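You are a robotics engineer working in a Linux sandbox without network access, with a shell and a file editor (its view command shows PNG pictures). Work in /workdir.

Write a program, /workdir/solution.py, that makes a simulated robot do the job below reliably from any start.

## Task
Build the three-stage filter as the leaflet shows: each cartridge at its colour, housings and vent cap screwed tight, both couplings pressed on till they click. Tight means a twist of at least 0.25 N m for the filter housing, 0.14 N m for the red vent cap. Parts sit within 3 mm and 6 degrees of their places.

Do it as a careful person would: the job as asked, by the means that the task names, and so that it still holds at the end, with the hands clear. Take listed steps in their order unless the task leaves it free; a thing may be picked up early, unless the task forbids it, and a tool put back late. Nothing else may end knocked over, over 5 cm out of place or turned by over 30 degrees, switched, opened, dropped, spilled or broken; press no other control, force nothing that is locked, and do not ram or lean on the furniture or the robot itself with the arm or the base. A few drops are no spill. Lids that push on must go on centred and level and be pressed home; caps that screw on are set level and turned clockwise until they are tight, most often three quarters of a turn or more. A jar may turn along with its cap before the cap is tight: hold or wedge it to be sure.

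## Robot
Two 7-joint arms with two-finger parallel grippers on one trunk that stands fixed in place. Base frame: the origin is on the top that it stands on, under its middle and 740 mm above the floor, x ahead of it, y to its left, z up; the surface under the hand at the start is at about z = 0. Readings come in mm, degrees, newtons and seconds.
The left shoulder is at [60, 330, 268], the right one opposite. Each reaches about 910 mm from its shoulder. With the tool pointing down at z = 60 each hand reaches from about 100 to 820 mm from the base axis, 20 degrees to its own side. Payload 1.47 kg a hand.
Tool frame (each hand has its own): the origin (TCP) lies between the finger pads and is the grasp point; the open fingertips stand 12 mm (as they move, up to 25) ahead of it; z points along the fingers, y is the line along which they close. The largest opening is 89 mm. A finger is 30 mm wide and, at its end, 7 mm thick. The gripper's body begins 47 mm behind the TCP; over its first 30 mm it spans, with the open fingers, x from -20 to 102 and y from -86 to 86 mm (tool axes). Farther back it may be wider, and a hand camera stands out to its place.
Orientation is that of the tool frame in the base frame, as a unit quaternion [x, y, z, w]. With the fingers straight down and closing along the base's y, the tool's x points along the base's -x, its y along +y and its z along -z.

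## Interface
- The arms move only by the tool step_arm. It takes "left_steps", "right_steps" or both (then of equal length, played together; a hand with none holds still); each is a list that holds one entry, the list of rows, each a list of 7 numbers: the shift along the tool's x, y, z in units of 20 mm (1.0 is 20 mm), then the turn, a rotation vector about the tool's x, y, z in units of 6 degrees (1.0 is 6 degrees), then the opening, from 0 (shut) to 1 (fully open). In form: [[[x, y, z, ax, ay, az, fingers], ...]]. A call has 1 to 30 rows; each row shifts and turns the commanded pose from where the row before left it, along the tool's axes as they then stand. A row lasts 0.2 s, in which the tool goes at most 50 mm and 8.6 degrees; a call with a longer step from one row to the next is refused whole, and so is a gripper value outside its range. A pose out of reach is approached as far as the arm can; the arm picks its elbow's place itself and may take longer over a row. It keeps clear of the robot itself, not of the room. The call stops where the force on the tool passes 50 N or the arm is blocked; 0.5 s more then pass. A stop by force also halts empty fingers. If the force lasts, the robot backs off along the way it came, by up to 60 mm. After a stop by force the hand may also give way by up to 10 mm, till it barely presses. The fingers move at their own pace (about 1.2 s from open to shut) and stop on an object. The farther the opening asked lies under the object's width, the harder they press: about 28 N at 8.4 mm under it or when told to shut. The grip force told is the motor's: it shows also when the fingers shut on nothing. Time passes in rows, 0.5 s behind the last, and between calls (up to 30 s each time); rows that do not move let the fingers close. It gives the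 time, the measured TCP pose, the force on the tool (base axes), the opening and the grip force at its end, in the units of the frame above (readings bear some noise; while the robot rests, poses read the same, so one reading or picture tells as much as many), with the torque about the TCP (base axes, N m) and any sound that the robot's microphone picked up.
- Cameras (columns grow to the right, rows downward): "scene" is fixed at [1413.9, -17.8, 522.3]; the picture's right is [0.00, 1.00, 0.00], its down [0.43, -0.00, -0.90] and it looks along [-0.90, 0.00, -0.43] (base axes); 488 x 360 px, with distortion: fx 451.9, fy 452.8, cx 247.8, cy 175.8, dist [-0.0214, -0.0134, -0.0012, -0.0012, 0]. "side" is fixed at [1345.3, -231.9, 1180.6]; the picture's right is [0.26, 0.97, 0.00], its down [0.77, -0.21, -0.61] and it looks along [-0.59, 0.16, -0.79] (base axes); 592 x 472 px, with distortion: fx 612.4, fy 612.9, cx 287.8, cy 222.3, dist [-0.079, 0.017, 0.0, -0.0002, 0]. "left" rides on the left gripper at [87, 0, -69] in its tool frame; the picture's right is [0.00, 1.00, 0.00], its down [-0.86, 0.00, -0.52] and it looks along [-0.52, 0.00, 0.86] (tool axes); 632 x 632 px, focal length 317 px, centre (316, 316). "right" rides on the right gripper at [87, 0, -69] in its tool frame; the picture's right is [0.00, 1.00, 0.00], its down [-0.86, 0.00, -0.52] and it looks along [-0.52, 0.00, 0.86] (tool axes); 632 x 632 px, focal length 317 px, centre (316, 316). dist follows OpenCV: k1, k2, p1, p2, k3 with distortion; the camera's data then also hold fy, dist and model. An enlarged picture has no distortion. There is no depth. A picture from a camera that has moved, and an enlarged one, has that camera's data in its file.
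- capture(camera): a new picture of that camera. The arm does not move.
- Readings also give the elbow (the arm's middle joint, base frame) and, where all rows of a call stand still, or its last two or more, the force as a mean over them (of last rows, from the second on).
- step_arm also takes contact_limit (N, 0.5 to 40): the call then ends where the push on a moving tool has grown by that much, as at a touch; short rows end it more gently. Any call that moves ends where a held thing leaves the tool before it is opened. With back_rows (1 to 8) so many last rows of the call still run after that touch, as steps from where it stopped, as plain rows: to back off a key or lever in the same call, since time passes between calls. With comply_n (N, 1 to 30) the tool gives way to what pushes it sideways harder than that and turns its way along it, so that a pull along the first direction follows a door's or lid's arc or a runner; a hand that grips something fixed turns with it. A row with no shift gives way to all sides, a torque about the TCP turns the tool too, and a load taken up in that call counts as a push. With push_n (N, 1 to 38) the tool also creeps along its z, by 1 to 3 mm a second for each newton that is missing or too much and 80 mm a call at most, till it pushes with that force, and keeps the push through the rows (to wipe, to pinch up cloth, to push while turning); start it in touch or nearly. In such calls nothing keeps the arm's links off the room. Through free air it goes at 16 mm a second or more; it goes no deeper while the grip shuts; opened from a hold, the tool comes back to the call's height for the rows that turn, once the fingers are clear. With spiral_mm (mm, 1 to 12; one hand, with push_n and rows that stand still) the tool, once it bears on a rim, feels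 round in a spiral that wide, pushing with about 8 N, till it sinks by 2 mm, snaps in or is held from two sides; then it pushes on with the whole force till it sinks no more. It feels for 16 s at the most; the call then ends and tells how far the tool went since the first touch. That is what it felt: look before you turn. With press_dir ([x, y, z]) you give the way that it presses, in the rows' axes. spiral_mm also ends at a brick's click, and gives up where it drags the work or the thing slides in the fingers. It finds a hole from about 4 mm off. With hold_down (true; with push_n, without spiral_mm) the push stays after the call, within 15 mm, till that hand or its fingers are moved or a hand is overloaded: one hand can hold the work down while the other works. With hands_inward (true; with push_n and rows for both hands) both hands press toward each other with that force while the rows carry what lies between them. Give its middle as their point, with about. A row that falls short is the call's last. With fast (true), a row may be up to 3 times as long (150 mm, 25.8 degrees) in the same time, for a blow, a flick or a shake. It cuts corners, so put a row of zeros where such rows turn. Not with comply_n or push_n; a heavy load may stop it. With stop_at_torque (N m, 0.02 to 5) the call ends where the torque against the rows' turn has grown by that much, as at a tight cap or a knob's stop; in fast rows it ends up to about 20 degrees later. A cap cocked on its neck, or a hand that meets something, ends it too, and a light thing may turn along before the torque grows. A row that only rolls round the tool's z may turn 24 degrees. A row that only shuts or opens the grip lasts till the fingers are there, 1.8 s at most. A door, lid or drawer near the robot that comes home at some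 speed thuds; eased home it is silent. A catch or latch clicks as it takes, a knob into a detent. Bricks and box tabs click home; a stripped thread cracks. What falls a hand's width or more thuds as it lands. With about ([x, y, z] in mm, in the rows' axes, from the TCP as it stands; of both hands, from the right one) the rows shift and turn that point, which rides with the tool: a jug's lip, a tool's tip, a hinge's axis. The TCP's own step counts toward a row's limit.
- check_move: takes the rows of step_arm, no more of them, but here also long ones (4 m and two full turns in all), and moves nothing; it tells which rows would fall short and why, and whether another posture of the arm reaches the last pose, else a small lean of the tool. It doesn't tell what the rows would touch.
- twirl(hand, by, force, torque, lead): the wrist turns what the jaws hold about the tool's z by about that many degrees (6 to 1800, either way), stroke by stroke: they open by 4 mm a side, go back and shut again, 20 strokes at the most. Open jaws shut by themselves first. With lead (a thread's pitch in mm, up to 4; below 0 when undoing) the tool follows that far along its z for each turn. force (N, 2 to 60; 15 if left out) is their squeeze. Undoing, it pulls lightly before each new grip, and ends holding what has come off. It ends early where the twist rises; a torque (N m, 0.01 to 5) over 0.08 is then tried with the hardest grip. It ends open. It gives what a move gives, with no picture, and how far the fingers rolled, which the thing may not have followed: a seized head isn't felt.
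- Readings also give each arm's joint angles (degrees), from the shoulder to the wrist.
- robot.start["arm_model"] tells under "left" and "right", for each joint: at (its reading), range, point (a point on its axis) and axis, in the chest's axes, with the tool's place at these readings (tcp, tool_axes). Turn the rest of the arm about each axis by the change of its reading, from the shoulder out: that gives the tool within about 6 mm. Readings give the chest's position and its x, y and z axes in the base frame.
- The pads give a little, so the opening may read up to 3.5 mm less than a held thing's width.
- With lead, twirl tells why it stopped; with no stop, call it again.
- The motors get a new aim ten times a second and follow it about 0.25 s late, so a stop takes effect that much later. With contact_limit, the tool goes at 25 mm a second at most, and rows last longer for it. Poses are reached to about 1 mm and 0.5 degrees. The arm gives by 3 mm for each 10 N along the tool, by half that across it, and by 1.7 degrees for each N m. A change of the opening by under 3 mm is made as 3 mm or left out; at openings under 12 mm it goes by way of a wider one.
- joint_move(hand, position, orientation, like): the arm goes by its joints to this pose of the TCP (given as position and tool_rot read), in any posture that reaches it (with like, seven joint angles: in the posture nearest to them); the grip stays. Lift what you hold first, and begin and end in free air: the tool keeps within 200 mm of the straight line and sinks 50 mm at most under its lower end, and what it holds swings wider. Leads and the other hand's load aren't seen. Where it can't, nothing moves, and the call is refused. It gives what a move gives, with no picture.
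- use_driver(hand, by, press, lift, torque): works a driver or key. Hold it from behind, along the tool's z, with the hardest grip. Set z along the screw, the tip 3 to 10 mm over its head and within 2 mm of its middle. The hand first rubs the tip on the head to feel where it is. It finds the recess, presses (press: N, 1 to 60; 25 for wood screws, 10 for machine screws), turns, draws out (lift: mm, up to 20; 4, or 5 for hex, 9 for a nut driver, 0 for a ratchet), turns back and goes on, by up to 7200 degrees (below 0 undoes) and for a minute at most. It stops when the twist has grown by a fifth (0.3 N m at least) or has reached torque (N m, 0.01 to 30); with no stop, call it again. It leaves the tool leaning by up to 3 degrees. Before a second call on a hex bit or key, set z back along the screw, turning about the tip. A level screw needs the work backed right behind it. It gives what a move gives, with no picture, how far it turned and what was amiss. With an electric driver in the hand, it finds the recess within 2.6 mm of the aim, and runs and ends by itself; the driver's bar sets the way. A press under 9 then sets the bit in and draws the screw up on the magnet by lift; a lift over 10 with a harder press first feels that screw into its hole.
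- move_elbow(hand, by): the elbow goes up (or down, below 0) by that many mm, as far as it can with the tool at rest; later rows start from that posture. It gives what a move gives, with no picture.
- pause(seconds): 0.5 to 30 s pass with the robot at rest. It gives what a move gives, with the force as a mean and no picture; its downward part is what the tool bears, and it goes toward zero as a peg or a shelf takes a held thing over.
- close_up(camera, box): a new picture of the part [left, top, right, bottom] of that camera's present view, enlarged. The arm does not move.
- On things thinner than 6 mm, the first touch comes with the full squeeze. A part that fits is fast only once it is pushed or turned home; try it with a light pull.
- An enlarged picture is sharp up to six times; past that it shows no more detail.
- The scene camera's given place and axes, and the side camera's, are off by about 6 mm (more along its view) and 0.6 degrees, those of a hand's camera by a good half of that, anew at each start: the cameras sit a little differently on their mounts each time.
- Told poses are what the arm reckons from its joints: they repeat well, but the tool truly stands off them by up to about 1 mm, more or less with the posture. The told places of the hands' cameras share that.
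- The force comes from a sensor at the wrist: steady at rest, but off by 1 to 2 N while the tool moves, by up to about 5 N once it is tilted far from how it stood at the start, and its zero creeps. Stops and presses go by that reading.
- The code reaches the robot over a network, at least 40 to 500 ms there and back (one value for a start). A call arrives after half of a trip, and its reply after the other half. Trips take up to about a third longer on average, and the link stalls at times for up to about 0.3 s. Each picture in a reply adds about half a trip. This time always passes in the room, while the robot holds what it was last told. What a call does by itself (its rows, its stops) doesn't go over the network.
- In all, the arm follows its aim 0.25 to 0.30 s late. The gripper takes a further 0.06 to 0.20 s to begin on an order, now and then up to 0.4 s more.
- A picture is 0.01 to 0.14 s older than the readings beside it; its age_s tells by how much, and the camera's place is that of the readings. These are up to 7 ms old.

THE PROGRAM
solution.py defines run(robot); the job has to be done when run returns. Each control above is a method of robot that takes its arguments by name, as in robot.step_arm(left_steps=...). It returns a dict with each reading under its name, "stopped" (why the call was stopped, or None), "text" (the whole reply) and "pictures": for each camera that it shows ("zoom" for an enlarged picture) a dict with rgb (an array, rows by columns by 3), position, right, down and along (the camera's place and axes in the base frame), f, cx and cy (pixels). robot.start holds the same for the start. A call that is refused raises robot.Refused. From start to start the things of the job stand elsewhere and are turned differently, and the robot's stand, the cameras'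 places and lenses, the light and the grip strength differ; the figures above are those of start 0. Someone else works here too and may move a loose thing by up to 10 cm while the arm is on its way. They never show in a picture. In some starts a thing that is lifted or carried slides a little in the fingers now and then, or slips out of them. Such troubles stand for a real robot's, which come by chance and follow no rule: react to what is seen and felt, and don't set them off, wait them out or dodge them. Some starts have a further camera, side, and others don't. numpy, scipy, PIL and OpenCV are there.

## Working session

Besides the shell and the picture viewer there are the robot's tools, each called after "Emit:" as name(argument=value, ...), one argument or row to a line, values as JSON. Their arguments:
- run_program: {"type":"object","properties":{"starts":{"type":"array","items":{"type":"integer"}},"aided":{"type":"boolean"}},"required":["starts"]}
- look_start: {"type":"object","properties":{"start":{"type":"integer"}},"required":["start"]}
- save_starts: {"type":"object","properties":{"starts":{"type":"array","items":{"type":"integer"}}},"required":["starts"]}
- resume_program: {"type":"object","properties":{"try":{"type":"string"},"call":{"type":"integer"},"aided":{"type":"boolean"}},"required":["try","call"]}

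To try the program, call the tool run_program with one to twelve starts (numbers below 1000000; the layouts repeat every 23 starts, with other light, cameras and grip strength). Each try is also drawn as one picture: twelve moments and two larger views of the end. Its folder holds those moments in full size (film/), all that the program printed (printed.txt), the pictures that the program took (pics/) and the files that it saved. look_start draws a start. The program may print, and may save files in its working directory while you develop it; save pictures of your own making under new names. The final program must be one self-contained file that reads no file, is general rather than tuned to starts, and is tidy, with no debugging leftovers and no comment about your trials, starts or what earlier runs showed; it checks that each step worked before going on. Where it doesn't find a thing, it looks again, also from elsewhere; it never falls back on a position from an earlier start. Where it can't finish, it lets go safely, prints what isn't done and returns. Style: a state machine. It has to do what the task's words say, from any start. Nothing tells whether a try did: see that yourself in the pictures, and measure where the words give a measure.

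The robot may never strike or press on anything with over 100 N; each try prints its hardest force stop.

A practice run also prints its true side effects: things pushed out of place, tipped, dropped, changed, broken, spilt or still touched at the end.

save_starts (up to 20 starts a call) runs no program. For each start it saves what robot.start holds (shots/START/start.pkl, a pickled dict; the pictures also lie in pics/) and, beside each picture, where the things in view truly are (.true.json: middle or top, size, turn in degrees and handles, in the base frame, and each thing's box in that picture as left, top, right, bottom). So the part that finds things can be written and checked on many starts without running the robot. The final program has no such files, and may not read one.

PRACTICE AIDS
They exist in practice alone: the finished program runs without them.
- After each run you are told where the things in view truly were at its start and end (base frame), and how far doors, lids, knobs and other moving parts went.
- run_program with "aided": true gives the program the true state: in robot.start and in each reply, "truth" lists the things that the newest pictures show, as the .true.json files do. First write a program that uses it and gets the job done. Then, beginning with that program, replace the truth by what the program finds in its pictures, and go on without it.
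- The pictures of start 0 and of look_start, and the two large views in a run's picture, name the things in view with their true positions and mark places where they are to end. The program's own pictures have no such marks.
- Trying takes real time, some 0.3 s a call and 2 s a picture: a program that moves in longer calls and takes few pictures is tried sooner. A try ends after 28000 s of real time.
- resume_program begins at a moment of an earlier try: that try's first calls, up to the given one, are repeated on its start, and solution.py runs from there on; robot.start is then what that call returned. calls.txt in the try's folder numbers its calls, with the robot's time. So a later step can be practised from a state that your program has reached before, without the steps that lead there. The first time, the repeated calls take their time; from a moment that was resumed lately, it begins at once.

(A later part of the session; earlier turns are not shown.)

```bash
cd /workdir && wc -l src/*.py && cat src/h_job.py
```

```text
  192 src/a_geometry.py
  169 src/b_robot.py
  217 src/c_arm.py
  254 src/d_vision.py
  166 src/e_things.py
  113 src/f_scene.py
  272 src/g_plan.py
  510 src/h_job.py
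 1893 total
# ---------------------------------------------------------------- the job

SURVEY = [((300, 190, 590), (90, 170, 0)), ((470, 230, 590), (450, 200, 0)),
          ((640, 230, 540), (800, 180, 0)), ((420, 500, 560), (430, 430, 0))]
UNKNOWN = box(WORLD, [230, -900, 0], [1200, 900, 290])
CLUTTER = box(WORLD, [-300, -900, 0], [1200, 900, 62])
FEELERS = [np.zeros(3)] + [r * heading(a) for r, step in ((1.2, 60), (2.4, 45)) for a in range(0, 360, step)]
MOST_SETBACKS = 4


class Job:
    """The state machine. Each state is a method that returns the next one."""

    def __init__(self, robot):
        readings = dict(robot.start)
        self.arms = [Arm(robot, side, readings) for side in ("left", "right")]
        self.scene = Scene()
        self.planner = Planner(self.scene, self.arms)
        self.views, self.is_calibrated, self.setbacks = [], False, 0
        self.part = self.seat = self.transfer = self.stop = self.in_hand = None

    def run(self):
        state = self.raise_arms
        while state:
            try:
                state = state()
            except Setback as setback:
                print(f"{state.__name__}: {setback}")
                self.setbacks += 1
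                state = self.recover if self.setbacks < MOST_SETBACKS + 4 else self.finish

    # ---- shared moves

    def obstacles(self):
        """What a travelling arm keeps away from: also the layer in which loose things may have been moved."""
        solids = self.scene.solids(self.part if self.in_hand else None)
        return solids + [CLUTTER if self.scene.leaflet.pose else UNKNOWN]

    def start(self, reach, what):
        """Takes an arm to the first pose of a reach, with the other arm out of its way."""
        if not reach:
            raise Setback(f"no arm can {what}")
        self.arm = arm = reach.arm
        other = self.planner.other(arm)
        last = arm.linkage.follow(reach.posture, reach.poses[-1])[0]
        parking = self.planner.parking(other, np.vstack([np.linspace(arm.joints, reach.posture, 6), last]))
        if parking is not None:
            other.travel(parking, self.obstacles() + arm.linkage.solids(arm.joints))
        arm.travel(reach.posture, self.obstacles() + other.linkage.solids(other.joints))
        if not self.in_hand and abs(arm.opening - reach.opening) > 2:
            arm.jaws(reach.opening)
        return arm

    def find_again(self, views, errors):
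        """Corrects the part's pose; if it isn't there any more, it counts as missing."""
        if not self.scene.measure(self.part, views, errors, (8, 4, 2, 1.2)):
            self.part.put(None)
            raise Setback(f"the {self.part.kind.name} is gone")

    def come_down(self, pose, gap=8.0):
        """Lowers the hand to a pose, feeling for what shouldn't be there."""
        arm = self.arm
        arm.go(Pose(pose.at + UP * (arm.aim.at[2] - pose.at[2]), pose.axes), 10.0)
        arm.settle(pose.shifted(UP * gap), 5.0, contact_limit=6)
        arm.go(pose, 2.0, contact_limit=6)

    def take(self, low, high):
        """Shuts the fingers on the part and lifts it."""
        arm, part = self.arm, self.part
        arm.jaws(0)
        if not low < arm.opening < high:
            raise Setback(f"the fingers didn't get the {part.kind.name}")
        self.in_hand, part.seat, part.is_inspected = arm.pose.inverse().then(part.pose), None, False
        balls = part.kind.balls()
        arm.load = np.c_[self.in_hand.place(balls[:, :3]), balls[:, 3]]
        arm.rise(HOVER, 8.0)

    def measure_in_hand(self):
        """Corrects the held part's pose if it has slid or turned between the fingers."""
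        arm, part = self.arm, self.part
        view = arm.look(arm.pose.place(self.in_hand.at), part.kind.height + 2 * part.kind.radius + 40)
        part.put(arm.pose.then(self.in_hand))
        if arm.is_empty:
            raise Setback(f"the {part.kind.name} has slipped out")
        to_base = np.kron(np.eye(2), arm.pose.axes.T)
        if part.kind is RING:
            self.scene.measure(part, [view], np.diag([2, 1.5, 2, 6, 6, 0.1]) @ to_base, (8, 4, 2, 1.2))
        else:
            along = [np.r_[5 * part.pose.axes[:, 2], 0, 0, 0]]
            in_plane = (np.diag([3, 0, 3, 0, 5, 0]) @ to_base)[::2]
            self.scene.measure_slide(part, view, [along, in_plane[:2], in_plane])
        self.in_hand = arm.pose.inverse().then(part.pose)

    def carrying_to(self, goal):
        """The tool's pose, near its present one, that puts the held part's axis on a goal's."""
        now = self.arm.pose.then(self.in_hand)
        swing = turn_onto(now.axes[:, 2], goal.axes[:, 2])
        return self.arm.pose.turned(swing, now.at).shifted(goal.at - now.at)

    def let_go(self, opening, height):
        arm = self.arm
        self.part.put(arm.pose.then(self.in_hand))
        arm.jaws(opening)
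        self.in_hand, arm.load = None, np.zeros((0, 4))
        arm.rise(height)

    # ---- states that get to know the scene

    def raise_arms(self):
        for arm in self.arms:
            arm.rise(max(330 - arm.pose.at[2], 0))
            out = level(arm.pose.at - arm.linkage.shoulder)
            arm.go(Pose(level(arm.linkage.shoulder) + unit(out) * min(length(out), 450) + UP * 420, arm.pose.axes))
        return self.survey

    def survey(self):
        self.views = []
        for arm in self.arms:
            mirror = np.array([1, np.sign(arm.linkage.shoulder[1]), 1])
            for eye, target in SURVEY:
                options = [(0.0, [viewing(eye * mirror, target * mirror, -90)])]
                reach = self.planner.either_arm(options, hand_balls(FULL_OPENING), self.obstacles(), FULL_OPENING, [arm])
                if reach:
                    self.views.append(self.start(reach, "survey the table").look())
        scene = self.scene
        if not self.is_calibrated:
            scene.find(scene.manifold, self.views)
            if not scene.manifold.pose:
                raise Setback("the manifold isn't to be seen")
            self.fit_manifold(MANIFOLD.figures, [10, 6, 4])
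        for thing in scene.things[1:]:
            if not thing.seat:
                thing.put(None)
                thing.is_inspected = False
        scene.find_missing(self.views)
        if not scene.leaflet.pose:
            raise Setback("the leaflet isn't to be seen")
        return self.look_further if self.is_calibrated else self.calibrate

    def fit_manifold(self, figures, reaches):
        """Corrects the manifold's pose and the arms' biases, so that all views agree."""
        manifold = self.scene.manifold
        self.scene.screen(self.views, manifold)
        manifold.put(adjust(figures, manifold.pose, self.views, freedom(shift=10, spin=2), reaches,
                            [arm.bias for arm in self.arms]))

    def calibrate(self):
        scene = self.scene
        for arm, spot in itertools.product(self.arms, NIPPLES.values()):
            target, views = scene.manifold.pose.place([*spot, 45]), []
            for distance in (230, 170):
                reach = self.planner.viewpoint(target, distance, scene.manifold, views, [arm])
                if reach:
                    views.append(self.start(reach, "look at the manifold").look(target, 160))
            self.views += views
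        self.fit_manifold(MANIFOLD.figures, [8, 5])
        self.fit_manifold(FITTINGS, [3, 2, 1.2, 0.8])
        self.is_calibrated = True
        for thing in scene.things[1:]:
            if thing.pose and not scene.measure(thing, self.views, freedom(shift=6, spin=3), (8, 4)):
                thing.put(None)
        scene.find_missing(self.views)
        return self.look_further

    def look_further(self):
        """Looks over the table from other places as long as a thing is missing."""
        known = np.array([thing.pose.at for thing in self.scene.things if thing.pose])
        low, high = known.min(0), known.max(0)
        for target in grid(np.linspace(low[0], high[0], 4), np.linspace(low[1], high[1], 3), [20.0]):
            if not self.scene.missing():
                break
            reach = self.planner.viewpoint(target, 380)
            if reach:
                self.views.append(self.start(reach, "look further").look())
                self.scene.find_missing(self.views[-2:])
        if self.scene.missing():
            raise Setback("not found: " + ", ".join(thing.kind.name for thing in self.scene.missing()))
        return self.choose

    def inspect(self):
        """Finds out from close by how the part rests."""
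        part, scene, views = self.part, self.scene, []
        target = part.pose.at
        for _ in range(2):
            reach = self.planner.viewpoint(target, 240, part, views)
            views.append(self.start(reach, f"look at the {part.kind.name}").look(target, 300))
        scene.find(part, views, box(Pose(level(target), np.eye(3)), [-130, -130, 0], [130, 130, 0]))
        if not part.pose:
            raise Setback(f"the {part.kind.name} is gone")
        self.find_again(views, freedom(shift=3, spin=5))
        if part.kind is HOUSING or part.kind in CARTRIDGES.values():
            self.tell_ends_apart(views)
        part.is_inspected = True
        return self.choose

    def tell_ends_apart(self, views):
        """Turns round the pose of a part whose outline is alike at both ends, unless its upper end is the plain one."""
        part, kind = self.part, self.part.kind
        if is_lying(part.pose):
            reach = self.planner.viewpoint(part.pose.at, 230, part, slant=42, axis=part.pose.axes[:, 2])
            views = views + [self.start(reach, f"look at the {kind.name}'s end").look(part.pose.at, 200)]
            self.scene.screen(views, part)
        side = np.sign(part.pose.local(views[-1].camera().at)[2])
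        end = part.pose.backed(-side * kind.height / 2)
        if (unevenness(views[-1], end, 0.7 * kind.radius) > 0.08) == (side > 0):
            part.put(Pose(part.pose.at, part.pose.axes * [1, -1, -1]))
        self.find_again(views, freedom(shift=2, spin=3))

    # ---- states that build

    def open_seats(self):
        """The seats of the first step that isn't done."""
        done = [part.seat for part in self.scene.parts if part.is_home]
        steps = ([seat for seat in step if seat not in done] for step in ASSEMBLY)
        return next(filter(None, steps), [])

    def choose(self):
        seats, scene = self.open_seats(), self.scene
        if not seats or self.setbacks > MOST_SETBACKS:
            return self.withdraw
        if scene.missing() or not self.is_calibrated:
            return self.survey
        for self.part in scene.parts:
            if self.part.seat and not self.part.is_home:
                return self.fasten
        pairs = [(part, seat) for seat in seats for part in scene.parts if part.kind is seat.kind and not part.seat]
        if seats[0].kind is RING:
            self.part, self.seat = min(pairs, key=lambda pair: scene.is_flat_on_peg(pair[0]))
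            return self.tip_ring if scene.is_flat_on_peg(self.part) else self.fetch_ring
        for self.part, _ in pairs:
            if not self.part.is_inspected:
                return self.inspect
        plan = self.planner.next_transfer(pairs)
        if not plan:
            return self.roll_closer
        self.part, self.seat, self.transfer = plan
        return self.fetch

    def roll_closer(self):
        part = self.part
        part.is_inspected = False
        reach = is_lying(part.pose) and self.planner.rolling(part)
        arm = self.start(reach, f"reach the {part.kind.name}")
        touch, end = reach.poses[-2:]
        self.come_down(touch.shifted(6 * UP))
        if arm.glide(touch.shifted(-5 * UP), 0.7, contact_limit=1.5):
            arm.glide(arm.aim.shifted(end.at - touch.at), 2.0, push_n=4, press_dir=(-UP @ touch.axes).tolist())
            part.put(part.pose.shifted((end.at - touch.at) / 2))
        arm.aim = arm.pose
        arm.rise(50, 4.0)
        self.setbacks += 1
        return self.choose

    def fetch(self):
        part, hold, pick = self.part, self.transfer.hold, self.transfer.pick
        arm = self.start(pick, f"take the {part.kind.name}")
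        planned = Pose(part.pose.at, pick.poses[-1].axes @ hold.tool.axes.T)
        part.put(planned)
        view = arm.look(planned.at, part.kind.height + 100)
        if not self.scene.measure(part, [view], freedom(shift=3, spin=5)):
            raise Setback(f"the {part.kind.name} isn't where it was")
        self.come_down(part.pose.then(planned.inverse().then(pick.poses[-1])))
        self.take(hold.width - 5, hold.width + 3)
        self.stop = self.transfer.stop
        return self.set_aside if self.stop else self.set_on_seat

    def hold_now(self):
        return Hold(self.in_hand.inverse(), self.arm.opening, 0)

    def set_aside(self):
        part, stop = self.part, self.stop
        reach = self.planner.place(self.arm, part, spins(stop), self.hold_now(), HOVER)
        arm = self.start(reach, f"put the {part.kind.name} down")
        self.measure_in_hand()
        tool = self.carrying_to(stop)
        arm.go(tool.shifted(UP * 5), 8.0, contact_limit=5)
        arm.glide(tool.shifted(-1.5 * UP), 0.5, contact_limit=1.5)
        self.let_go(reach.opening + 4, HOVER)
        part.put(stop)
        return self.choose

    def set_on_seat(self):
        part, seat = self.part, self.seat
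        reach = self.planner.mounting(self.arm, part, seat, self.hold_now())
        arm = self.start(reach, f"mount the {part.kind.name}")
        self.measure_in_hand()
        resting = self.carrying_to(self.scene.seat_pose(seat, seat.rests))
        height = seat.meets - seat.rests
        enough = min(height / 2, 4)
        arm.go(resting.shifted(UP * (height + 30)), 8.0)
        for feeler in FEELERS:
            arm.settle(resting.shifted(feeler + UP * (height + 4)), 4.0, contact_limit=4)
            arm.glide(resting.shifted(feeler - 3 * UP), 1.2, contact_limit=3)
            height = arm.pose.at[2] - resting.at[2]
            if height < enough:
                break
            arm.rise(3)
        else:
            raise Setback(f"the {part.kind.name} doesn't go onto its seat")
        self.let_go(reach.opening, seat.meets - seat.rests + 40)
        part.seat = seat
        return self.fasten

    def tip_ring(self):
        ring = self.part
        reach = self.planner.tip(ring)
        arm = self.start(reach, "tip a ring up")
        planned = ring.pose.at
        self.find_again([arm.look(planned, 140)], freedom(shift=4))
        pinch, rolled, shifted = (pose.shifted(ring.pose.at - planned) for pose in reach.poses[-3:])
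        self.come_down(pinch, 12.0)
        arm.jaws(52)
        arm.go(rolled, 2.5)
        arm.go(shifted, 2.0)
        arm.jaws(64)
        arm.rise(HOVER, 8.0)
        toward = unit(level(shifted.at - rolled.at))
        ring.put(Pose(ring.pose.at + 11 * toward, turn(np.cross(UP, toward), RING_LEAN)))
        return self.fetch_ring

    def fetch_ring(self):
        ring = self.part
        reach = self.planner.pick_ring(ring)
        arm = self.start(reach, "take the ring")
        planned = reach.poses[-1]
        toward = unit(level(ring.pose.at - planned.at))
        self.find_again([arm.look(ring.pose.at, 140)], freedom(shift=4, lift=0.7, lean=6))
        if self.scene.is_flat_on_peg(ring):
            raise Setback("the ring doesn't lean on its peg")
        tool = Pose(level(ring.pose.at) - RING_WALL * toward + UP * planned.at[2], planned.axes)
        self.come_down(tool.shifted(3 * UP), 14.0)
        arm.glide(tool.shifted(-UP), 0.25, contact_limit=0.8)
        self.take(4, 16)
        return self.set_ring

    def set_ring(self):
        ring, seat, arm = self.part, self.seat, self.arm
        self.measure_in_hand()
        reach = self.planner.mounting_ring(arm, ring, seat, self.hold_now())
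        self.start(reach, "mount the ring")
        self.measure_in_hand()
        goal = self.scene.seat_pose(seat, BOSS_TOP + 2.5)
        tool = self.carrying_to(goal)
        # The hand leans outward, so that the finger inside the ring gets past the spigot.
        outward = unit(level(tool.at - goal.at))
        lean = np.clip(RING_LEAN + 1 - angle(tool.axes[:, 2], -UP), 0, 6)
        tool = tool.turned(turn(np.cross(UP, outward), lean), goal.at)
        arm.go(tool.shifted(UP * 40), 8.0)
        arm.settle(tool.shifted(UP * 26 + 0.5 * outward), 4.0)
        for offset in (0.5, 1.3, 2.1):
            arm.go(Pose(level(tool.at) + offset * outward + UP * (arm.aim.at[2] + 2), tool.axes))
            arm.glide(tool.shifted(offset * outward - 4 * UP), 0.8, contact_limit=1.5)
            if arm.pose.at[2] < tool.at[2] + 5:
                break
        self.let_go(reach.opening, HOVER)
        ring.seat = seat
        return self.check

    def fasten(self):
        kind = self.part.kind
        if kind is RING:
            return self.press_ring
        if kind in (CAP, HOUSING):
            return self.screw_tight
        return self.press_coupling if kind in COUPLINGS.values() else self.check

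    def press_ring(self):
        ring, seat = self.part, self.part.seat
        yaws = bearing(ring.pose.axes[:, 2]) + np.array([0, 180, 30, 210, -30, 150])
        reach = self.planner.over_seat(ring, seat.ends + 2, 50, 50, yaws=yaws)
        arm = self.start(reach, "press the ring down")
        tool = reach.poses[-1]
        self.come_down(tool.shifted(UP * 18))
        arm.glide(tool.shifted(-0.5 * UP), 1.0, contact_limit=12)
        arm.rise(HOVER)
        return self.check

    def screw_tight(self):
        part, seat = self.part, self.part.seat
        width = 2 * part.kind.radius
        depth, squeeze, torque, lead = (13, 15, 0.2, 1) if part.kind is CAP else (22, 20, 0.4, 3)
        tips = seat.rests + part.kind.height / 2 - depth
        reach = self.planner.over_seat(part, tips, width, width + 14, [-25, -50, -75, -25, 25, 50, 75])
        arm = self.start(reach, f"screw the {part.kind.name} on")
        self.come_down(reach.poses[-8])
        for _ in range(6):
            reply = arm.call("twirl", hand=arm.side, by=360, force=squeeze, torque=torque, lead=lead)
            if reply["stopped"]:
                break
        arm.aim = arm.pose
        arm.jaws(width + 14)
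        arm.rise(HOVER)
        if "rose to the torque" not in (reply["stopped"] or ""):
            raise Setback(f"the {part.kind.name} didn't get tight")
        return self.check

    def press_coupling(self):
        """Starts the coupling upright, held by its sleeve; then, held crosswise by its collar, presses it home."""
        part, seat = self.part, self.part.seat
        reach = self.planner.over_seat(part, seat.ends - 17, 25, 38, [30, 60, 90])
        arm = self.start(reach, f"press the {part.kind.name} on")
        by_sleeve = reach.poses[-4].shifted(UP * (seat.rests - seat.ends))
        self.come_down(by_sleeve)
        arm.has_clicked = False
        sunk = self.push(12)
        if not arm.has_clicked:
            by_collar = reach.poses[-1].shifted(UP * (seat.rests - seat.ends - sunk + 18.5))
            arm.go(Pose(by_collar.at, by_sleeve.axes), 5.0)
            arm.settle(by_collar, 10.0)
            self.push(42)
        arm.rise(HOVER)
        if not arm.has_clicked:
            return self.check
        part.put(self.scene.seat_pose(seat, seat.ends))
        part.is_home, self.setbacks = True, 0
        return self.choose

    def push(self, force):
        """Grips, pushes down until there is a click or that force, eases off and lets go. Returns the way made."""
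        arm = self.arm
        zero, top, opening = arm.force, arm.pose.at[2], arm.asked
        arm.jaws(0)
        for _ in range(45):
            load = arm.force - zero
            if arm.has_clicked or load[2] > force or top - arm.pose.at[2] > 14:
                break
            arm.go(arm.aim.shifted(np.clip(0.2 * level(load), -0.8, 0.8) - 1.5 * UP))
        sunk = top - arm.pose.at[2]
        for _ in range(12):
            load = arm.force - zero
            if load[2] < 2.5:
                break
            arm.go(arm.aim.shifted(0.2 * level(load) + min(0.35 * load[2], 6) * UP))
        arm.jaws(opening)
        return sunk

    def check(self):
        """Looks whether the part is home on its seat; in doubt, from a second side as well."""
        part, seat, views = self.part, self.part.seat, []
        home, resting = (self.scene.seat_pose(seat, height) for height in (seat.ends, seat.rests))
        errors = freedom(shift=1.5, lift=5, lean=10) if part.kind is RING else freedom(shift=0.3, lift=8, lean=0.5)
        while len(views) < 2 and not part.is_home:
            part.put(home)
            reach = self.planner.viewpoint(home.at, 200, part, views, slant=30 if part.kind is RING else 45)
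            views.append(self.start(reach, f"look at the {part.kind.name}").look(home.at, part.kind.height + 100))
            is_there = self.scene.measure(part, views, errors, (6, 3, 2, 1.2), [resting])
            miss = part.pose.at - home.at
            part.is_home = is_there and max(miss[2], length(miss[:2])) < 2.2 and angle(part.pose.axes[:, 2], UP) < 5.5
        if not is_there:
            part.seat = None
            part.put(None)
            raise Setback(f"the {part.kind.name} isn't on its seat")
        self.setbacks = 0 if part.is_home else self.setbacks + 1
        if part.is_home:
            part.put(home)
        return self.choose

    # ---- states that go on after a setback, or end the job

    def recover(self):
        """Gets the hand off whatever it met."""
        arm, part = self.arm, self.part
        arm.aim = arm.pose
        if self.in_hand:
            part.put(arm.pose.then(self.in_hand))
        if part and not part.seat:
            part.is_inspected = False
        if arm.is_empty or not self.in_hand:
            self.in_hand, arm.load = None, np.zeros((0, 4))
            if arm.asked < arm.opening + 2:
                arm.jaws(arm.opening + 10)
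        arm.glide(arm.aim.shifted(UP * np.clip(240 - arm.pose.at[2], 20, HOVER)), 5.0, contact_limit=15)
        if not self.in_hand:
            return self.choose
        if self.setbacks > MOST_SETBACKS + 1:
            return self.let_down
        return self.set_ring if part.kind is RING else self.put_back

    def put_back(self):
        for spot in self.planner.free_spots(self.part):
            for self.stop in self.planner.stops(self.arm, self.part, spot, self.hold_now()):
                return self.set_aside
        return self.let_down

    def let_down(self):
        """Sets down what the hand holds on whatever lies under it."""
        arm = self.arm
        arm.glide(arm.pose.shifted(-arm.pose.at[2] * UP), 1.5, contact_limit=2)
        self.let_go(arm.opening + 10, HOVER)
        return self.choose

    def withdraw(self):
        """Takes the hands clear of the work."""
        for arm in self.arms:
            other = self.planner.other(arm)
            posture = min(self.planner.folded(arm), key=lambda joints: abs(joints[0]), default=arm.joints)
            arm.travel(posture, self.obstacles() + other.linkage.solids(other.joints))
        return self.finish

    def finish(self):
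        done = [part.seat for part in self.scene.parts if part.is_home]
        for seat in itertools.chain(*ASSEMBLY):
            if seat not in done:
                print(f"not done: the {seat.kind.name} at {seat.spot} on the manifold")
        return None


def run(robot):
    Job(robot).run()
```

```bash
cd /workdir && cat src/a_geometry.py src/b_robot.py src/c_arm.py
```

```text
"""Builds the three-stage filter.

The program is a state machine (class Job, at the end). It rests on a model of the
table top that is found and kept up to date with the hand cameras, and on a planner
that chooses hand, grasp and path within that model. Units are mm, degrees and N.
"""
import itertools
from collections import namedtuple

import cv2
import numpy as np
from scipy.ndimage import gaussian_filter1d
from scipy.optimize import least_squares
from scipy.spatial.transform import Rotation


class Setback(Exception):
    """A step didn't work; the job looks again and repeats it."""


class Refusal(Setback):
    """The robot wouldn't take a call."""


# ---------------------------------------------------------------- geometry

UP = np.array([0.0, 0.0, 1.0])


def length(v):
    return np.sqrt(np.einsum("...i,...i", v, v))


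def unit(v):
    return v / np.maximum(length(v), 1e-9)[..., None]


def angle(a, b):
    return np.degrees(np.arccos(np.clip((unit(a) * unit(b)).sum(-1), -1, 1)))


def heading(degrees):
    """The level unit vector with that bearing."""
    a = np.radians(degrees)
    return np.stack([np.cos(a), np.sin(a), 0 * a], -1)


def bearing(v):
    return np.degrees(np.arctan2(v[..., 1], v[..., 0]))


def level(v):
    return v * [1, 1, 0]


def turn(axis, degrees=1.0):
    """The rotation by that many degrees times the length of the axis."""
    return Rotation.from_rotvec(np.radians(degrees) * np.asarray(axis, float)).as_matrix()


def turn_onto(a, b):
    """The shortest rotation that takes direction a to direction b."""
    return turn(unit(np.cross(a, b)), angle(a, b))


def turn_vector(matrix):
    return np.degrees(Rotation.from_matrix(matrix).as_rotvec())


def frame(z, y=None):
    """Axes, as columns, with this z and with y as near to the given one as can be."""
    z = unit(np.asarray(z, float))
    if y is None:
        y = [0, 1, 0] if abs(z[2]) > 0.7 else np.cross(UP, z)
    x = unit(np.cross(y, z))
    return np.stack([x, np.cross(z, x), z], -1)


def grid(*ranges):
    """All combinations of the values, one to a row."""
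    return np.stack(np.meshgrid(*ranges, indexing="ij"), -1).reshape(-1, len(ranges))


class Pose(namedtuple("Pose", "at axes")):
    """A position with axes (the columns of a matrix)."""

    def place(self, points):
        return self.at + np.asarray(points) @ self.axes.T

    def local(self, points):
        return (points - self.at) @ self.axes

    def then(self, inner):
        return Pose(self.place(inner.at), self.axes @ inner.axes)

    def inverse(self):
        return Pose(-self.at @ self.axes, self.axes.T)

    def shifted(self, by):
        return Pose(self.at + by, self.axes)

    def backed(self, distance):
        return self.shifted(-distance * self.axes[:, 2])

    def turned(self, matrix, about):
        return Pose(about + matrix @ (self.at - about), matrix @ self.axes)

    def toward(self, goal, share):
        swing = turn_vector(goal.axes @ self.axes.T)
        return Pose(self.at + share * (goal.at - self.at), turn(swing, share) @ self.axes)


class Solid:
    """A box or a cylinder (along its z), swollen by a skin."""

    def __init__(self, pose, half, is_round=False, skin=0.0):
        self.pose, self.half, self.is_round, self.skin = pose, np.asarray(half), is_round, skin
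        self.top = pose.at[2] + np.abs(pose.axes[2]) @ (self.half[[0, 0, 1]] if is_round else self.half) + skin

    def distance(self, points):
        local = np.abs(self.pose.local(points))
        x, y, z = local[..., 0], local[..., 1], local[..., 2]
        if self.is_round:
            x, z = np.hypot(x, y) - self.half[0], z - self.half[1]
            y = np.minimum(x, 0)
        else:
            x, y, z = x - self.half[0], y - self.half[1], z - self.half[2]
        deepest = np.maximum(np.maximum(x, y), z)
        outside = np.sqrt(np.maximum(x, 0) ** 2 + np.maximum(y, 0) ** 2 + np.maximum(z, 0) ** 2)
        return np.where(deepest > 0, outside, deepest) - self.skin

    def moved(self, pose, skin=0.0):
        return Solid(pose.then(self.pose), self.half, self.is_round, self.skin + skin)

    def ray_lengths(self, origin, rays):
        """How many times its own length each ray runs until it meets the solid."""
        half = self.half + self.skin
        start, along = self.pose.local(origin), rays @ self.pose.axes + 1e-9
        flats = slice(2, 3) if self.is_round else slice(3)
        one, other = ((k * half[-1 if self.is_round else flats] - start[flats]) / along[..., flats] for k in (-1, 1))
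        enter, leave = np.minimum(one, other).max(-1), np.maximum(one, other).min(-1)
        if self.is_round:
            square = (along[..., :2] ** 2).sum(-1)
            nearest = -along[..., :2] @ start[:2] / square
            chord = np.sqrt(np.maximum(nearest**2 - (start[:2] @ start[:2] - half[0] ** 2) / square, 0))
            enter, leave = np.maximum(enter, nearest - chord), np.minimum(leave, nearest + chord)
        return np.where((enter < leave) & (enter > 0), enter, np.inf)


class Outside:
    """All that lies farther than a margin from a solid."""

    top = np.inf

    def __init__(self, solid, margin):
        self.solid, self.margin = solid, margin

    def distance(self, points):
        return self.margin - self.solid.distance(points)


def box(pose, low, high):
    low, high = np.array(low, float), np.array(high, float)
    return Solid(Pose(pose.place((low + high) / 2), pose.axes), (high - low) / 2)


def cylinder(start, end, radius, skin=0.0):
    start, end = np.array(start, float), np.array(end, float)
    pose = Pose((start + end) / 2, frame(end - start))
    return Solid(pose, [radius, length(end - start) / 2], True, skin)


def capsule(start, end, radius):
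    return cylinder(start, end, 0.0, radius)


def ray_lengths(origin, rays, solids):
    return np.min([solid.ray_lengths(origin, rays) for solid in solids], 0)


def clearance(points, radii, solids, enough=60.0):
    """For each set of balls (points: sets by balls by 3), its least gap to the solids, up to enough."""
    middle = points.mean(1)
    spread = (length(points - middle[:, None]) + radii).max(1)
    gap = np.full(len(points), enough)
    for solid in solids:
        near = solid.distance(middle) - spread < gap
        if near.any():
            gap[near] = np.minimum(gap[near], (solid.distance(points[near]) - radii).min(1))
    return gap


# ---------------------------------------------------------------- the robot's build

UPPER_ARM = np.array([52.5, 0.0, 293.0])
FOREARM = np.array([-77.5, 0.0, 342.5])
WRIST_TO_TCP = np.array([-76.0, 0.0, 246.8])
TOOL_FLIP = np.diag([-1.0, -1.0, 1.0])
JOINT_LOW = np.array([-172, -113, -172, 3, -172, -85, -172.0])
JOINT_HIGH = np.array([172, 115, 172, 176, 172, 150, 172.0])
JOINT_WEIGHT = np.array([1.0, 1.0, 0.8, 0.8, 0.6, 0.6, 0.4])
FULL_OPENING = 89.0
LEAST_GAP, TRAVEL_GAP, ROOM = 1.5, 25.0, 30.0

WORLD = Pose(np.zeros(3), np.eye(3))
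TABLE = box(WORLD, [-3000, -3000, -500], [3000, 3000, 0])
MAST = [
    cylinder([0, 0, 0], [0, 0, 45], 47),
    cylinder([0, 0, 45], [0, 0, 100], 40),
    box(WORLD, [-80, -27, 85], [75, 27, 107]),
    cylinder([-77, 0, 85], [-77, 0, 124], 33),
    capsule([-3, 0, 100], [-186, 0, 800], 20),
    capsule([-170, 0, 850], [-170, 0, 1100], 100),
]
PEDESTALS = [
    solid
    for y in (-330, 330)
    for solid in (cylinder([60, y, 0], [60, y, 14], 66), cylinder([60, y, 0], [60, y, 200], 50),
                  capsule([60, y, 220], [60, y, 275], 57), box(WORLD, [-55, y - 35, 0], [60, y + 35, 90]))
]


def about_z(a):
    c, s, o = np.cos(a), np.sin(a), np.zeros_like(a)
    return np.stack([c, -s, o, s, c, o, o, o, o + 1], -1).reshape(a.shape + (3, 3))


def about_y(a):
    c, s, o = np.cos(a), np.sin(a), np.zeros_like(a)
    return np.stack([c, o, s, o, o + 1, o, -s, o, c], -1).reshape(a.shape + (3, 3))


def fingertip(opening):
    """How far the fingertips stand ahead of the TCP."""
    return np.sqrt(55.0**2 - (opening / 2 - 8.9) ** 2) - 30.0


def hand_balls(opening):
    """The hand as balls in the tool frame, one to a row: x, y, z, radius."""
    y, tip = opening / 2, fingertip(opening)
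    across = np.linspace(-15.5, 15.5, 5)
    pivot = np.array([0, y + 11, tip - 45, 9])
    corner = np.array([0, np.interp(opening, [0, 25, 57, 89], [47, 57, 70, 80]),
                       np.interp(opening, [0, 25, 57, 89], [-46, -49, -57, -71]), 10])
    side = np.vstack([
        grid(across, [y, y + 7], tip - np.array([0, 7, 15, 26, 38]), [0]),
        grid([-7.8, 0, 7.8], [y + 16], tip - np.array([7, 14, 23, 33]), [0]),
        np.linspace(pivot, corner, 5),
        np.linspace(corner, [0, 50, -85, 12], 4)[1:],
        np.linspace([0, y + 3, tip - 50, 14], [0, 22, -70, 15], 3),
        grid([-12, 12], [13, 38], [-62], [15]),
        grid([0], [22], [-85, -108, -130], [35]),
    ])
    middle = np.array([
        [92, 0, -83, 22], [70, 0, -95, 14], [50, 0, -108, 16], [-42, 0, -100, 25],
        [0, 0, -165, 45], [0, 0, -205, 45], [0, 0, -250, 48],
    ])
    return np.vstack([side, side * [1, -1, 1, 1], middle])


class Linkage:
    """Kinematics of one arm. Joint angles come in rows, so that many are handled at once."""

    def __init__(self, side):
        flip = -1 if side == "left" else 1
        self.shoulder = np.array([60.0, -330.0 * flip, 268.0])
        self.sign = np.array([flip, 1, flip, 1, flip, 1, flip])

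    def chain(self, joints):
        """The axes after each joint, and the places of elbow, wrist and TCP."""
        angles = np.radians(joints * self.sign)
        axes = [about_z(angles[..., 0])]
        for i in range(1, 7):
            axes.append(axes[-1] @ (about_y if i % 2 else about_z)(angles[..., i]))
        elbow = self.shoulder + axes[2] @ UPPER_ARM
        wrist = elbow + axes[3] @ FOREARM
        return axes, elbow, wrist, wrist + axes[5] @ WRIST_TO_TCP

    def tool(self, joints):
        axes, _, _, tcp = self.chain(joints)
        return Pose(tcp, axes[6] @ TOOL_FLIP)

    def jacobian(self, joints):
        """The TCP's speed (in units of 300 mm) and turn rate for each joint's rate."""
        axes, elbow, wrist, tcp = self.chain(joints)
        pivots = [self.shoulder] * 3 + [elbow, wrist, wrist, tcp]
        columns = []
        for i, pivot in enumerate(pivots):
            axis = axes[i][..., 1 if i % 2 else 2] * self.sign[i]
            columns.append(np.concatenate([np.cross(axis, tcp - pivot) / 300, axis], -1))
        return np.stack(columns, -1)

    def follow(self, joints, goal):
        """The postures that a short straight move leads to, and which of them arrive."""
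        for _ in range(6):
            now = self.tool(joints)
            swing = np.radians(turn_vector(goal.axes @ np.swapaxes(now.axes, -1, -2)))
            error = np.concatenate([(goal.at - now.at) / 300, swing], -1)
            if length(error).max() < 0.001:
                break
            jacobian = self.jacobian(joints)
            back = np.swapaxes(jacobian, -1, -2)
            step = back @ np.linalg.solve(jacobian @ back + 1e-4 * np.eye(6), error[..., None])
            joints = joints + np.clip(np.degrees(step[..., 0]), -20, 20)
        return joints, (length(error) < 0.001) & self.allowed(joints)

    @staticmethod
    def allowed(joints):
        return ((joints > JOINT_LOW) & (joints < JOINT_HIGH)).all(-1)

    def postures(self, goal):
        """Postures that reach a pose: those for each whole degree of the last joint."""
        a7 = np.radians(np.arange(JOINT_LOW[6], JOINT_HIGH[6]))
        hand = goal.axes @ TOOL_FLIP @ about_z(-a7)
        reach = np.einsum("nji,nj->ni", hand, goal.at - hand @ WRIST_TO_TCP - self.shoulder)
        upper, fore = length(UPPER_ARM), length(FOREARM)
        bend = (length(reach) ** 2 - upper**2 - fore**2) / (2 * upper * fore)
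        a4 = (np.arccos(np.clip(bend, -1, 1)) + np.arctan2(UPPER_ARM[0], UPPER_ARM[2])
              - np.arctan2(FOREARM[0], FOREARM[2]))
        arm = about_y(-a4) @ UPPER_ARM + FOREARM
        sine = -reach[:, 1] / arm[:, 0]
        good = (np.abs(bend) < 0.998) & (np.abs(sine) < 1)
        a7, hand, reach, a4, arm, sine = (v[good] for v in (a7, hand, reach, a4, arm, sine))
        found = []
        for a5 in (np.arcsin(sine), np.pi - np.arcsin(sine)):
            a6 = np.arctan2(arm[:, 0] * np.cos(a5), arm[:, 2]) - np.arctan2(reach[:, 0], reach[:, 2])
            m = hand @ about_y(-a6) @ about_z(-a5) @ about_y(-a4)
            for k in (1, -1):
                found.append(np.stack([
                    np.arctan2(k * m[:, 1, 2], k * m[:, 0, 2]), k * np.arccos(np.clip(m[:, 2, 2], -1, 1)),
                    np.arctan2(k * m[:, 2, 1], -k * m[:, 2, 0]), a4, a5, a6, a7], 1))
        middle = (JOINT_LOW + JOINT_HIGH) / 2
        joints = (np.degrees(np.vstack(found)) * self.sign - middle + 180) % 360 - 180 + middle
        return joints[self.allowed(joints)]

    def strain(self, joints):
        """How awkward postures are: elbow low, arm twisted, joints near their ends."""
        elbow = self.chain(joints)[1]
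        room = np.minimum(joints - JOINT_LOW, JOINT_HIGH - joints)
        twist = np.abs(joints[..., 2]) + np.abs(joints[..., 4]) + np.maximum(np.abs(joints[..., 0]) - 90, 0)
        return (570 - elbow[..., 2]) / 200 + twist / 120 + (np.maximum(22 - room, 0) ** 2).sum(-1) / 300

    def link_balls(self, joints):
        """Upper arm, forearm and wrist as balls: their middles for each posture, and their radii."""
        axes, elbow, wrist, _ = self.chain(joints)
        side = 72.0 * self.sign[0]
        middles = [self.shoulder + axes[1] @ spot
                   for spot in ([0, side, 0], [0, side, 55], [0, side, 105], [0, 0, 135], [0, 0, 200])]
        middles.append(elbow)
        middles += [wrist - axes[3] @ [0, 0, back] for back in (300.0, 240.0, 180.0, 120.0, 60.0, 0.0)]
        middles.append(wrist + axes[5] @ [-40.0, 0, 0])
        return np.stack(middles, -2), np.array([58, 58, 58, 64, 70, 95, 70, 55, 52, 58, 70, 70, 55.0])

    def solids(self, joints):
        """The arm as an obstacle for the other one."""
        tool = self.tool(joints)
        links = [Solid(Pose(middle, np.eye(3)), np.zeros(3), skin=radius + 4)
                 for middle, radius in zip(*self.link_balls(joints))]
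        return links + [capsule(tool.place([0, 0, -60]), tool.place([0, 0, -200]), 115)]


# ---------------------------------------------------------------- moving an arm

class Arm:
    """One arm with its hand: readings, straight moves and paths round obstacles."""

    def __init__(self, robot, side, readings):
        self.robot, self.side, self.readings = robot, side, readings
        self.linkage, self.bias = Linkage(side), np.zeros(len(LIKELY_BIAS))
        self.aim = self.pose
        self.asked = FULL_OPENING
        self.load, self.has_clicked = np.zeros((0, 4)), False
        self.random = np.random.default_rng(0)
        first = View(readings["pictures"][side], self.bias, [])
        self.lens, self.focal, self.picture_size = self.pose.inverse().then(first.told), first.focal, first.size

    @property
    def pose(self):
        axes = Rotation.from_quat(self.readings[self.side + "_tool_rot"]).as_matrix()
        return Pose(self.readings[self.side + "_position"] + self.bias[6:], axes)

    @property
    def joints(self):
        return np.array(self.readings[self.side + "_joint angles"])

    @property
    def opening(self):
        return self.readings[self.side + "_opening"]

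    @property
    def is_empty(self):
        return self.opening < 3

    @property
    def force(self):
        return np.array(self.readings[self.side + "_contact_force"])

    def call(self, control, **arguments):
        try:
            reply = getattr(self.robot, control)(**arguments)
        except self.robot.Refused as refusal:
            raise Refusal(f"{control} was refused: {refusal}")
        self.readings.update(reply)
        self.has_clicked |= "heard: snap" in reply["text"]
        return reply

    def play(self, rows, **options):
        """Plays rows; returns why they were stopped, or None."""
        for first in range(0, len(rows), 30):
            part = [[float(v) for v in row] + [self.asked / FULL_OPENING] for row in rows[first:first + 30]]
            reply = self.call("step_arm", **{self.side + "_steps": [part]}, **options)
            if reply["stopped"] or "out of reach" in reply["text"]:
                self.aim = self.pose
                return reply["stopped"] or "out of reach"
        return None

    def glide(self, goal, pace=20.0, **options):
        """Goes straight to a pose, pace mm to a row; returns why it was stopped, or None."""
        shift, swing = goal.at - self.aim.at, turn_vector(self.aim.axes.T @ goal.axes)
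        count = int(max(length(shift) / pace, length(swing) / min(pace, 7.0))) + 1
        rows = [np.r_[shift @ self.aim.axes @ turn(swing, i / count) / 20, swing / 6] / count
                for i in range(count)]
        start, self.aim = self.aim, goal
        stopped = self.play(rows, **options)
        if stopped and "lies on the row's line" in stopped and length(shift) > 0.5:
            self.aim = start.toward(goal, (self.pose.at - start.at) @ shift / (shift @ shift))
        return stopped

    def was_mere_slide(self, stopped):
        """Whether a move was stopped for a lost load that is still between the fingers."""
        if "left the tool" not in (stopped or ""):
            return False
        self.call("pause", seconds=1.0)
        return not self.is_empty

    def go(self, goal, pace=20.0, **options):
        stopped = self.glide(goal, pace, **options)
        if self.was_mere_slide(stopped):
            stopped = self.glide(goal, pace, **options)
        if stopped:
            raise Setback(f"the {self.side} hand was stopped: {stopped}")

    def settle(self, goal, pace=10.0, **options):
        """Goes to a pose close by, making up for it if the arm is off by more than it scatters."""
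        self.go(goal, pace, **options)
        miss = self.pose.at - goal.at
        if length(miss) > 0.9:
            self.aim = goal.shifted(0.8 * miss)
            self.go(goal)

    def rise(self, height, pace=12.0):
        self.go(self.aim.shifted(UP * height), pace)

    def look(self, target=None, span=None):
        """A view from the hand's camera: all of it, or enlarged to a span round a target."""
        self.call("pause", seconds=0.5)
        if target is None:
            picture = self.call("capture", camera=self.side)["pictures"][self.side]
        else:
            local = self.pose.then(self.lens).local(target)
            half = np.clip(self.focal * span / 2 / max(local[2], 1), 55, self.picture_size.min() / 2)
            middle = self.picture_size / 2 + self.focal * local[:2] / max(local[2], 1)
            middle = np.clip(middle, half, self.picture_size - half)
            part = [int(v) for v in (*(middle - half), *(middle + half))]
            picture = self.call("close_up", camera=self.side, box=part)["pictures"]["zoom"]
        return View(picture, self.bias, hand_solids(self.pose, self.opening) + MAST + PEDESTALS)

    def jaws(self, opening):
        self.asked = float(np.clip(opening, 0, FULL_OPENING))
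        self.play([np.zeros(6)])

    def swing(self, joints, splits=3):
        """Goes by the joints to a posture close by; in two halves if the whole is refused."""
        goal = self.linkage.tool(joints)
        order = dict(hand=self.side, position=goal.at.tolist(), like=joints.tolist(),
                     orientation=Rotation.from_matrix(goal.axes).as_quat().tolist())
        try:
            stopped = self.call("joint_move", **order)["stopped"]
        except Refusal:
            if not splits:
                raise
            for half in ((self.joints + joints) / 2, joints):
                self.swing(half, splits - 1)
            return
        if self.was_mere_slide(stopped):
            stopped = self.call("joint_move", **order)["stopped"]
        self.aim = self.pose if stopped else goal.shifted(self.bias[6:])
        if stopped:
            raise Setback(f"the {self.side} arm was stopped: {stopped}")

    def link_gaps(self, joints, balls, solids):
        """For each posture, the least gap from the links to the solids and to the hand's balls."""
        links, radii = self.linkage.link_balls(joints)
        tool = self.linkage.tool(joints)
        upper_arm = (links[:, :7] - tool.at[:, None]) @ tool.axes
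        own = length(balls[:, None, :3] - upper_arm[:, None]) - balls[:, 3, None] - radii[:7]
        tall = [solid for solid in solids if solid.top > (links[..., 2] - radii).min() - ROOM]
        return np.min([own.min((1, 2)), clearance(links, radii, tall, ROOM),
                       clearance(links[:, 8:], radii[8:], PEDESTALS, ROOM)], 0)

    def gaps(self, joints, balls, solids):
        """For each posture, the least gap that the arm and the hand's balls leave."""
        tool = self.linkage.tool(joints)
        points = tool.at[:, None] + balls[:, :3] @ np.swapaxes(tool.axes, 1, 2)
        return np.minimum(clearance(points, balls[:, 3], solids + PEDESTALS, ROOM), self.link_gaps(joints, balls, solids))

    def travel(self, goal, solids):
        """Goes by the joints to a posture, on a path that keeps away from the solids."""
        balls = np.vstack([hand_balls(self.opening), self.load])
        ends = np.array([self.joints, goal])
        end_gaps = self.gaps(ends, balls, solids)

        def is_free(a, b):
            way = np.linspace(a, b, int(length((b - a) * JOINT_WEIGHT) / 2) + 2)
            from_ends = length((way[:, None] - ends) * JOINT_WEIGHT)
            needed = np.minimum((end_gaps - 2 + 0.3 * from_ends).min(1), TRAVEL_GAP)
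            return all((self.gaps(way[i::4], balls, solids) > needed[i::4]).all()
                       for i in range(min(4, len(way))))

        path = self.find_path(ends[0], goal, is_free)
        for a, b in zip(path, path[1:]):
            count = int(np.abs((b - a) * JOINT_WEIGHT).max() / 40) + 1
            for joints in np.linspace(a, b, count + 1)[1:]:
                self.swing(joints)

    def find_path(self, start, goal, is_free):
        """Grows paths from both ends through random postures until two of them meet."""
        if is_free(start, goal):
            return [start, goal]
        trees, found = ([[start]], [[goal]]), []
        for attempt in range(600):
            if found and attempt > 60 or len(found) > 4:
                break
            ours, theirs = trees[attempt % 2], trees[1 - attempt % 2]
            spot = start + (goal - start) * self.random.random()
            raised = self.linkage.tool(spot).shifted(UP * self.random.uniform(0, 250))
            spot = self.linkage.follow(spot, raised)[0] + self.random.normal(0, 4 + attempt / 8, 7)
            spot = np.clip(spot, JOINT_LOW + 3, JOINT_HIGH - 3)
            branch = min(ours, key=lambda path: length((path[-1] - spot) * JOINT_WEIGHT))
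            if not is_free(branch[-1], spot):
                continue
            ours.append(branch + [spot])
            for other in (theirs[0], min(theirs, key=lambda path: length((path[-1] - spot) * JOINT_WEIGHT))):
                if is_free(spot, other[-1]):
                    path = ours[-1] + other[::-1]
                    found.append(path[::-1] if attempt % 2 else path)
                    break
        if not found:
            raise Setback(f"the {self.side} arm finds no free path")
        path = min(found, key=lambda path: length(np.diff(path, axis=0) * JOINT_WEIGHT).sum())
        for i in range(len(path) - 2, 0, -1):
            if is_free(path[i - 1], path[i + 1]):
                del path[i]
        return path

    def posture_for(self, poses, balls, solids, near=None):
        """The easiest posture at the first pose from which straight moves lead through the
        others, with its cost; None if there is none."""
        starts = self.linkage.postures(poses[0])
        hands = np.array([pose.place(balls[:, :3]) for pose in poses])
        if not len(starts) or clearance(hands, balls[:, 3], solids + PEDESTALS, ROOM).min() < LEAST_GAP:
            return None
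        cost = self.linkage.strain(starts)
        if near is not None:
            cost = cost + length((starts - near) * JOINT_WEIGHT) / 150
        order = np.argsort(cost)
        order = np.r_[order[:24:4], order[24::12]][:20]
        starts, cost = starts[order], cost[order]
        joints = starts
        for pose in poses:
            joints, good = self.linkage.follow(joints, pose)
            good &= self.link_gaps(joints, balls, solids) > LEAST_GAP
            if not good.any():
                return None
            starts, cost, joints = starts[good], cost[good], joints[good]
        return starts[0], cost[0]
```

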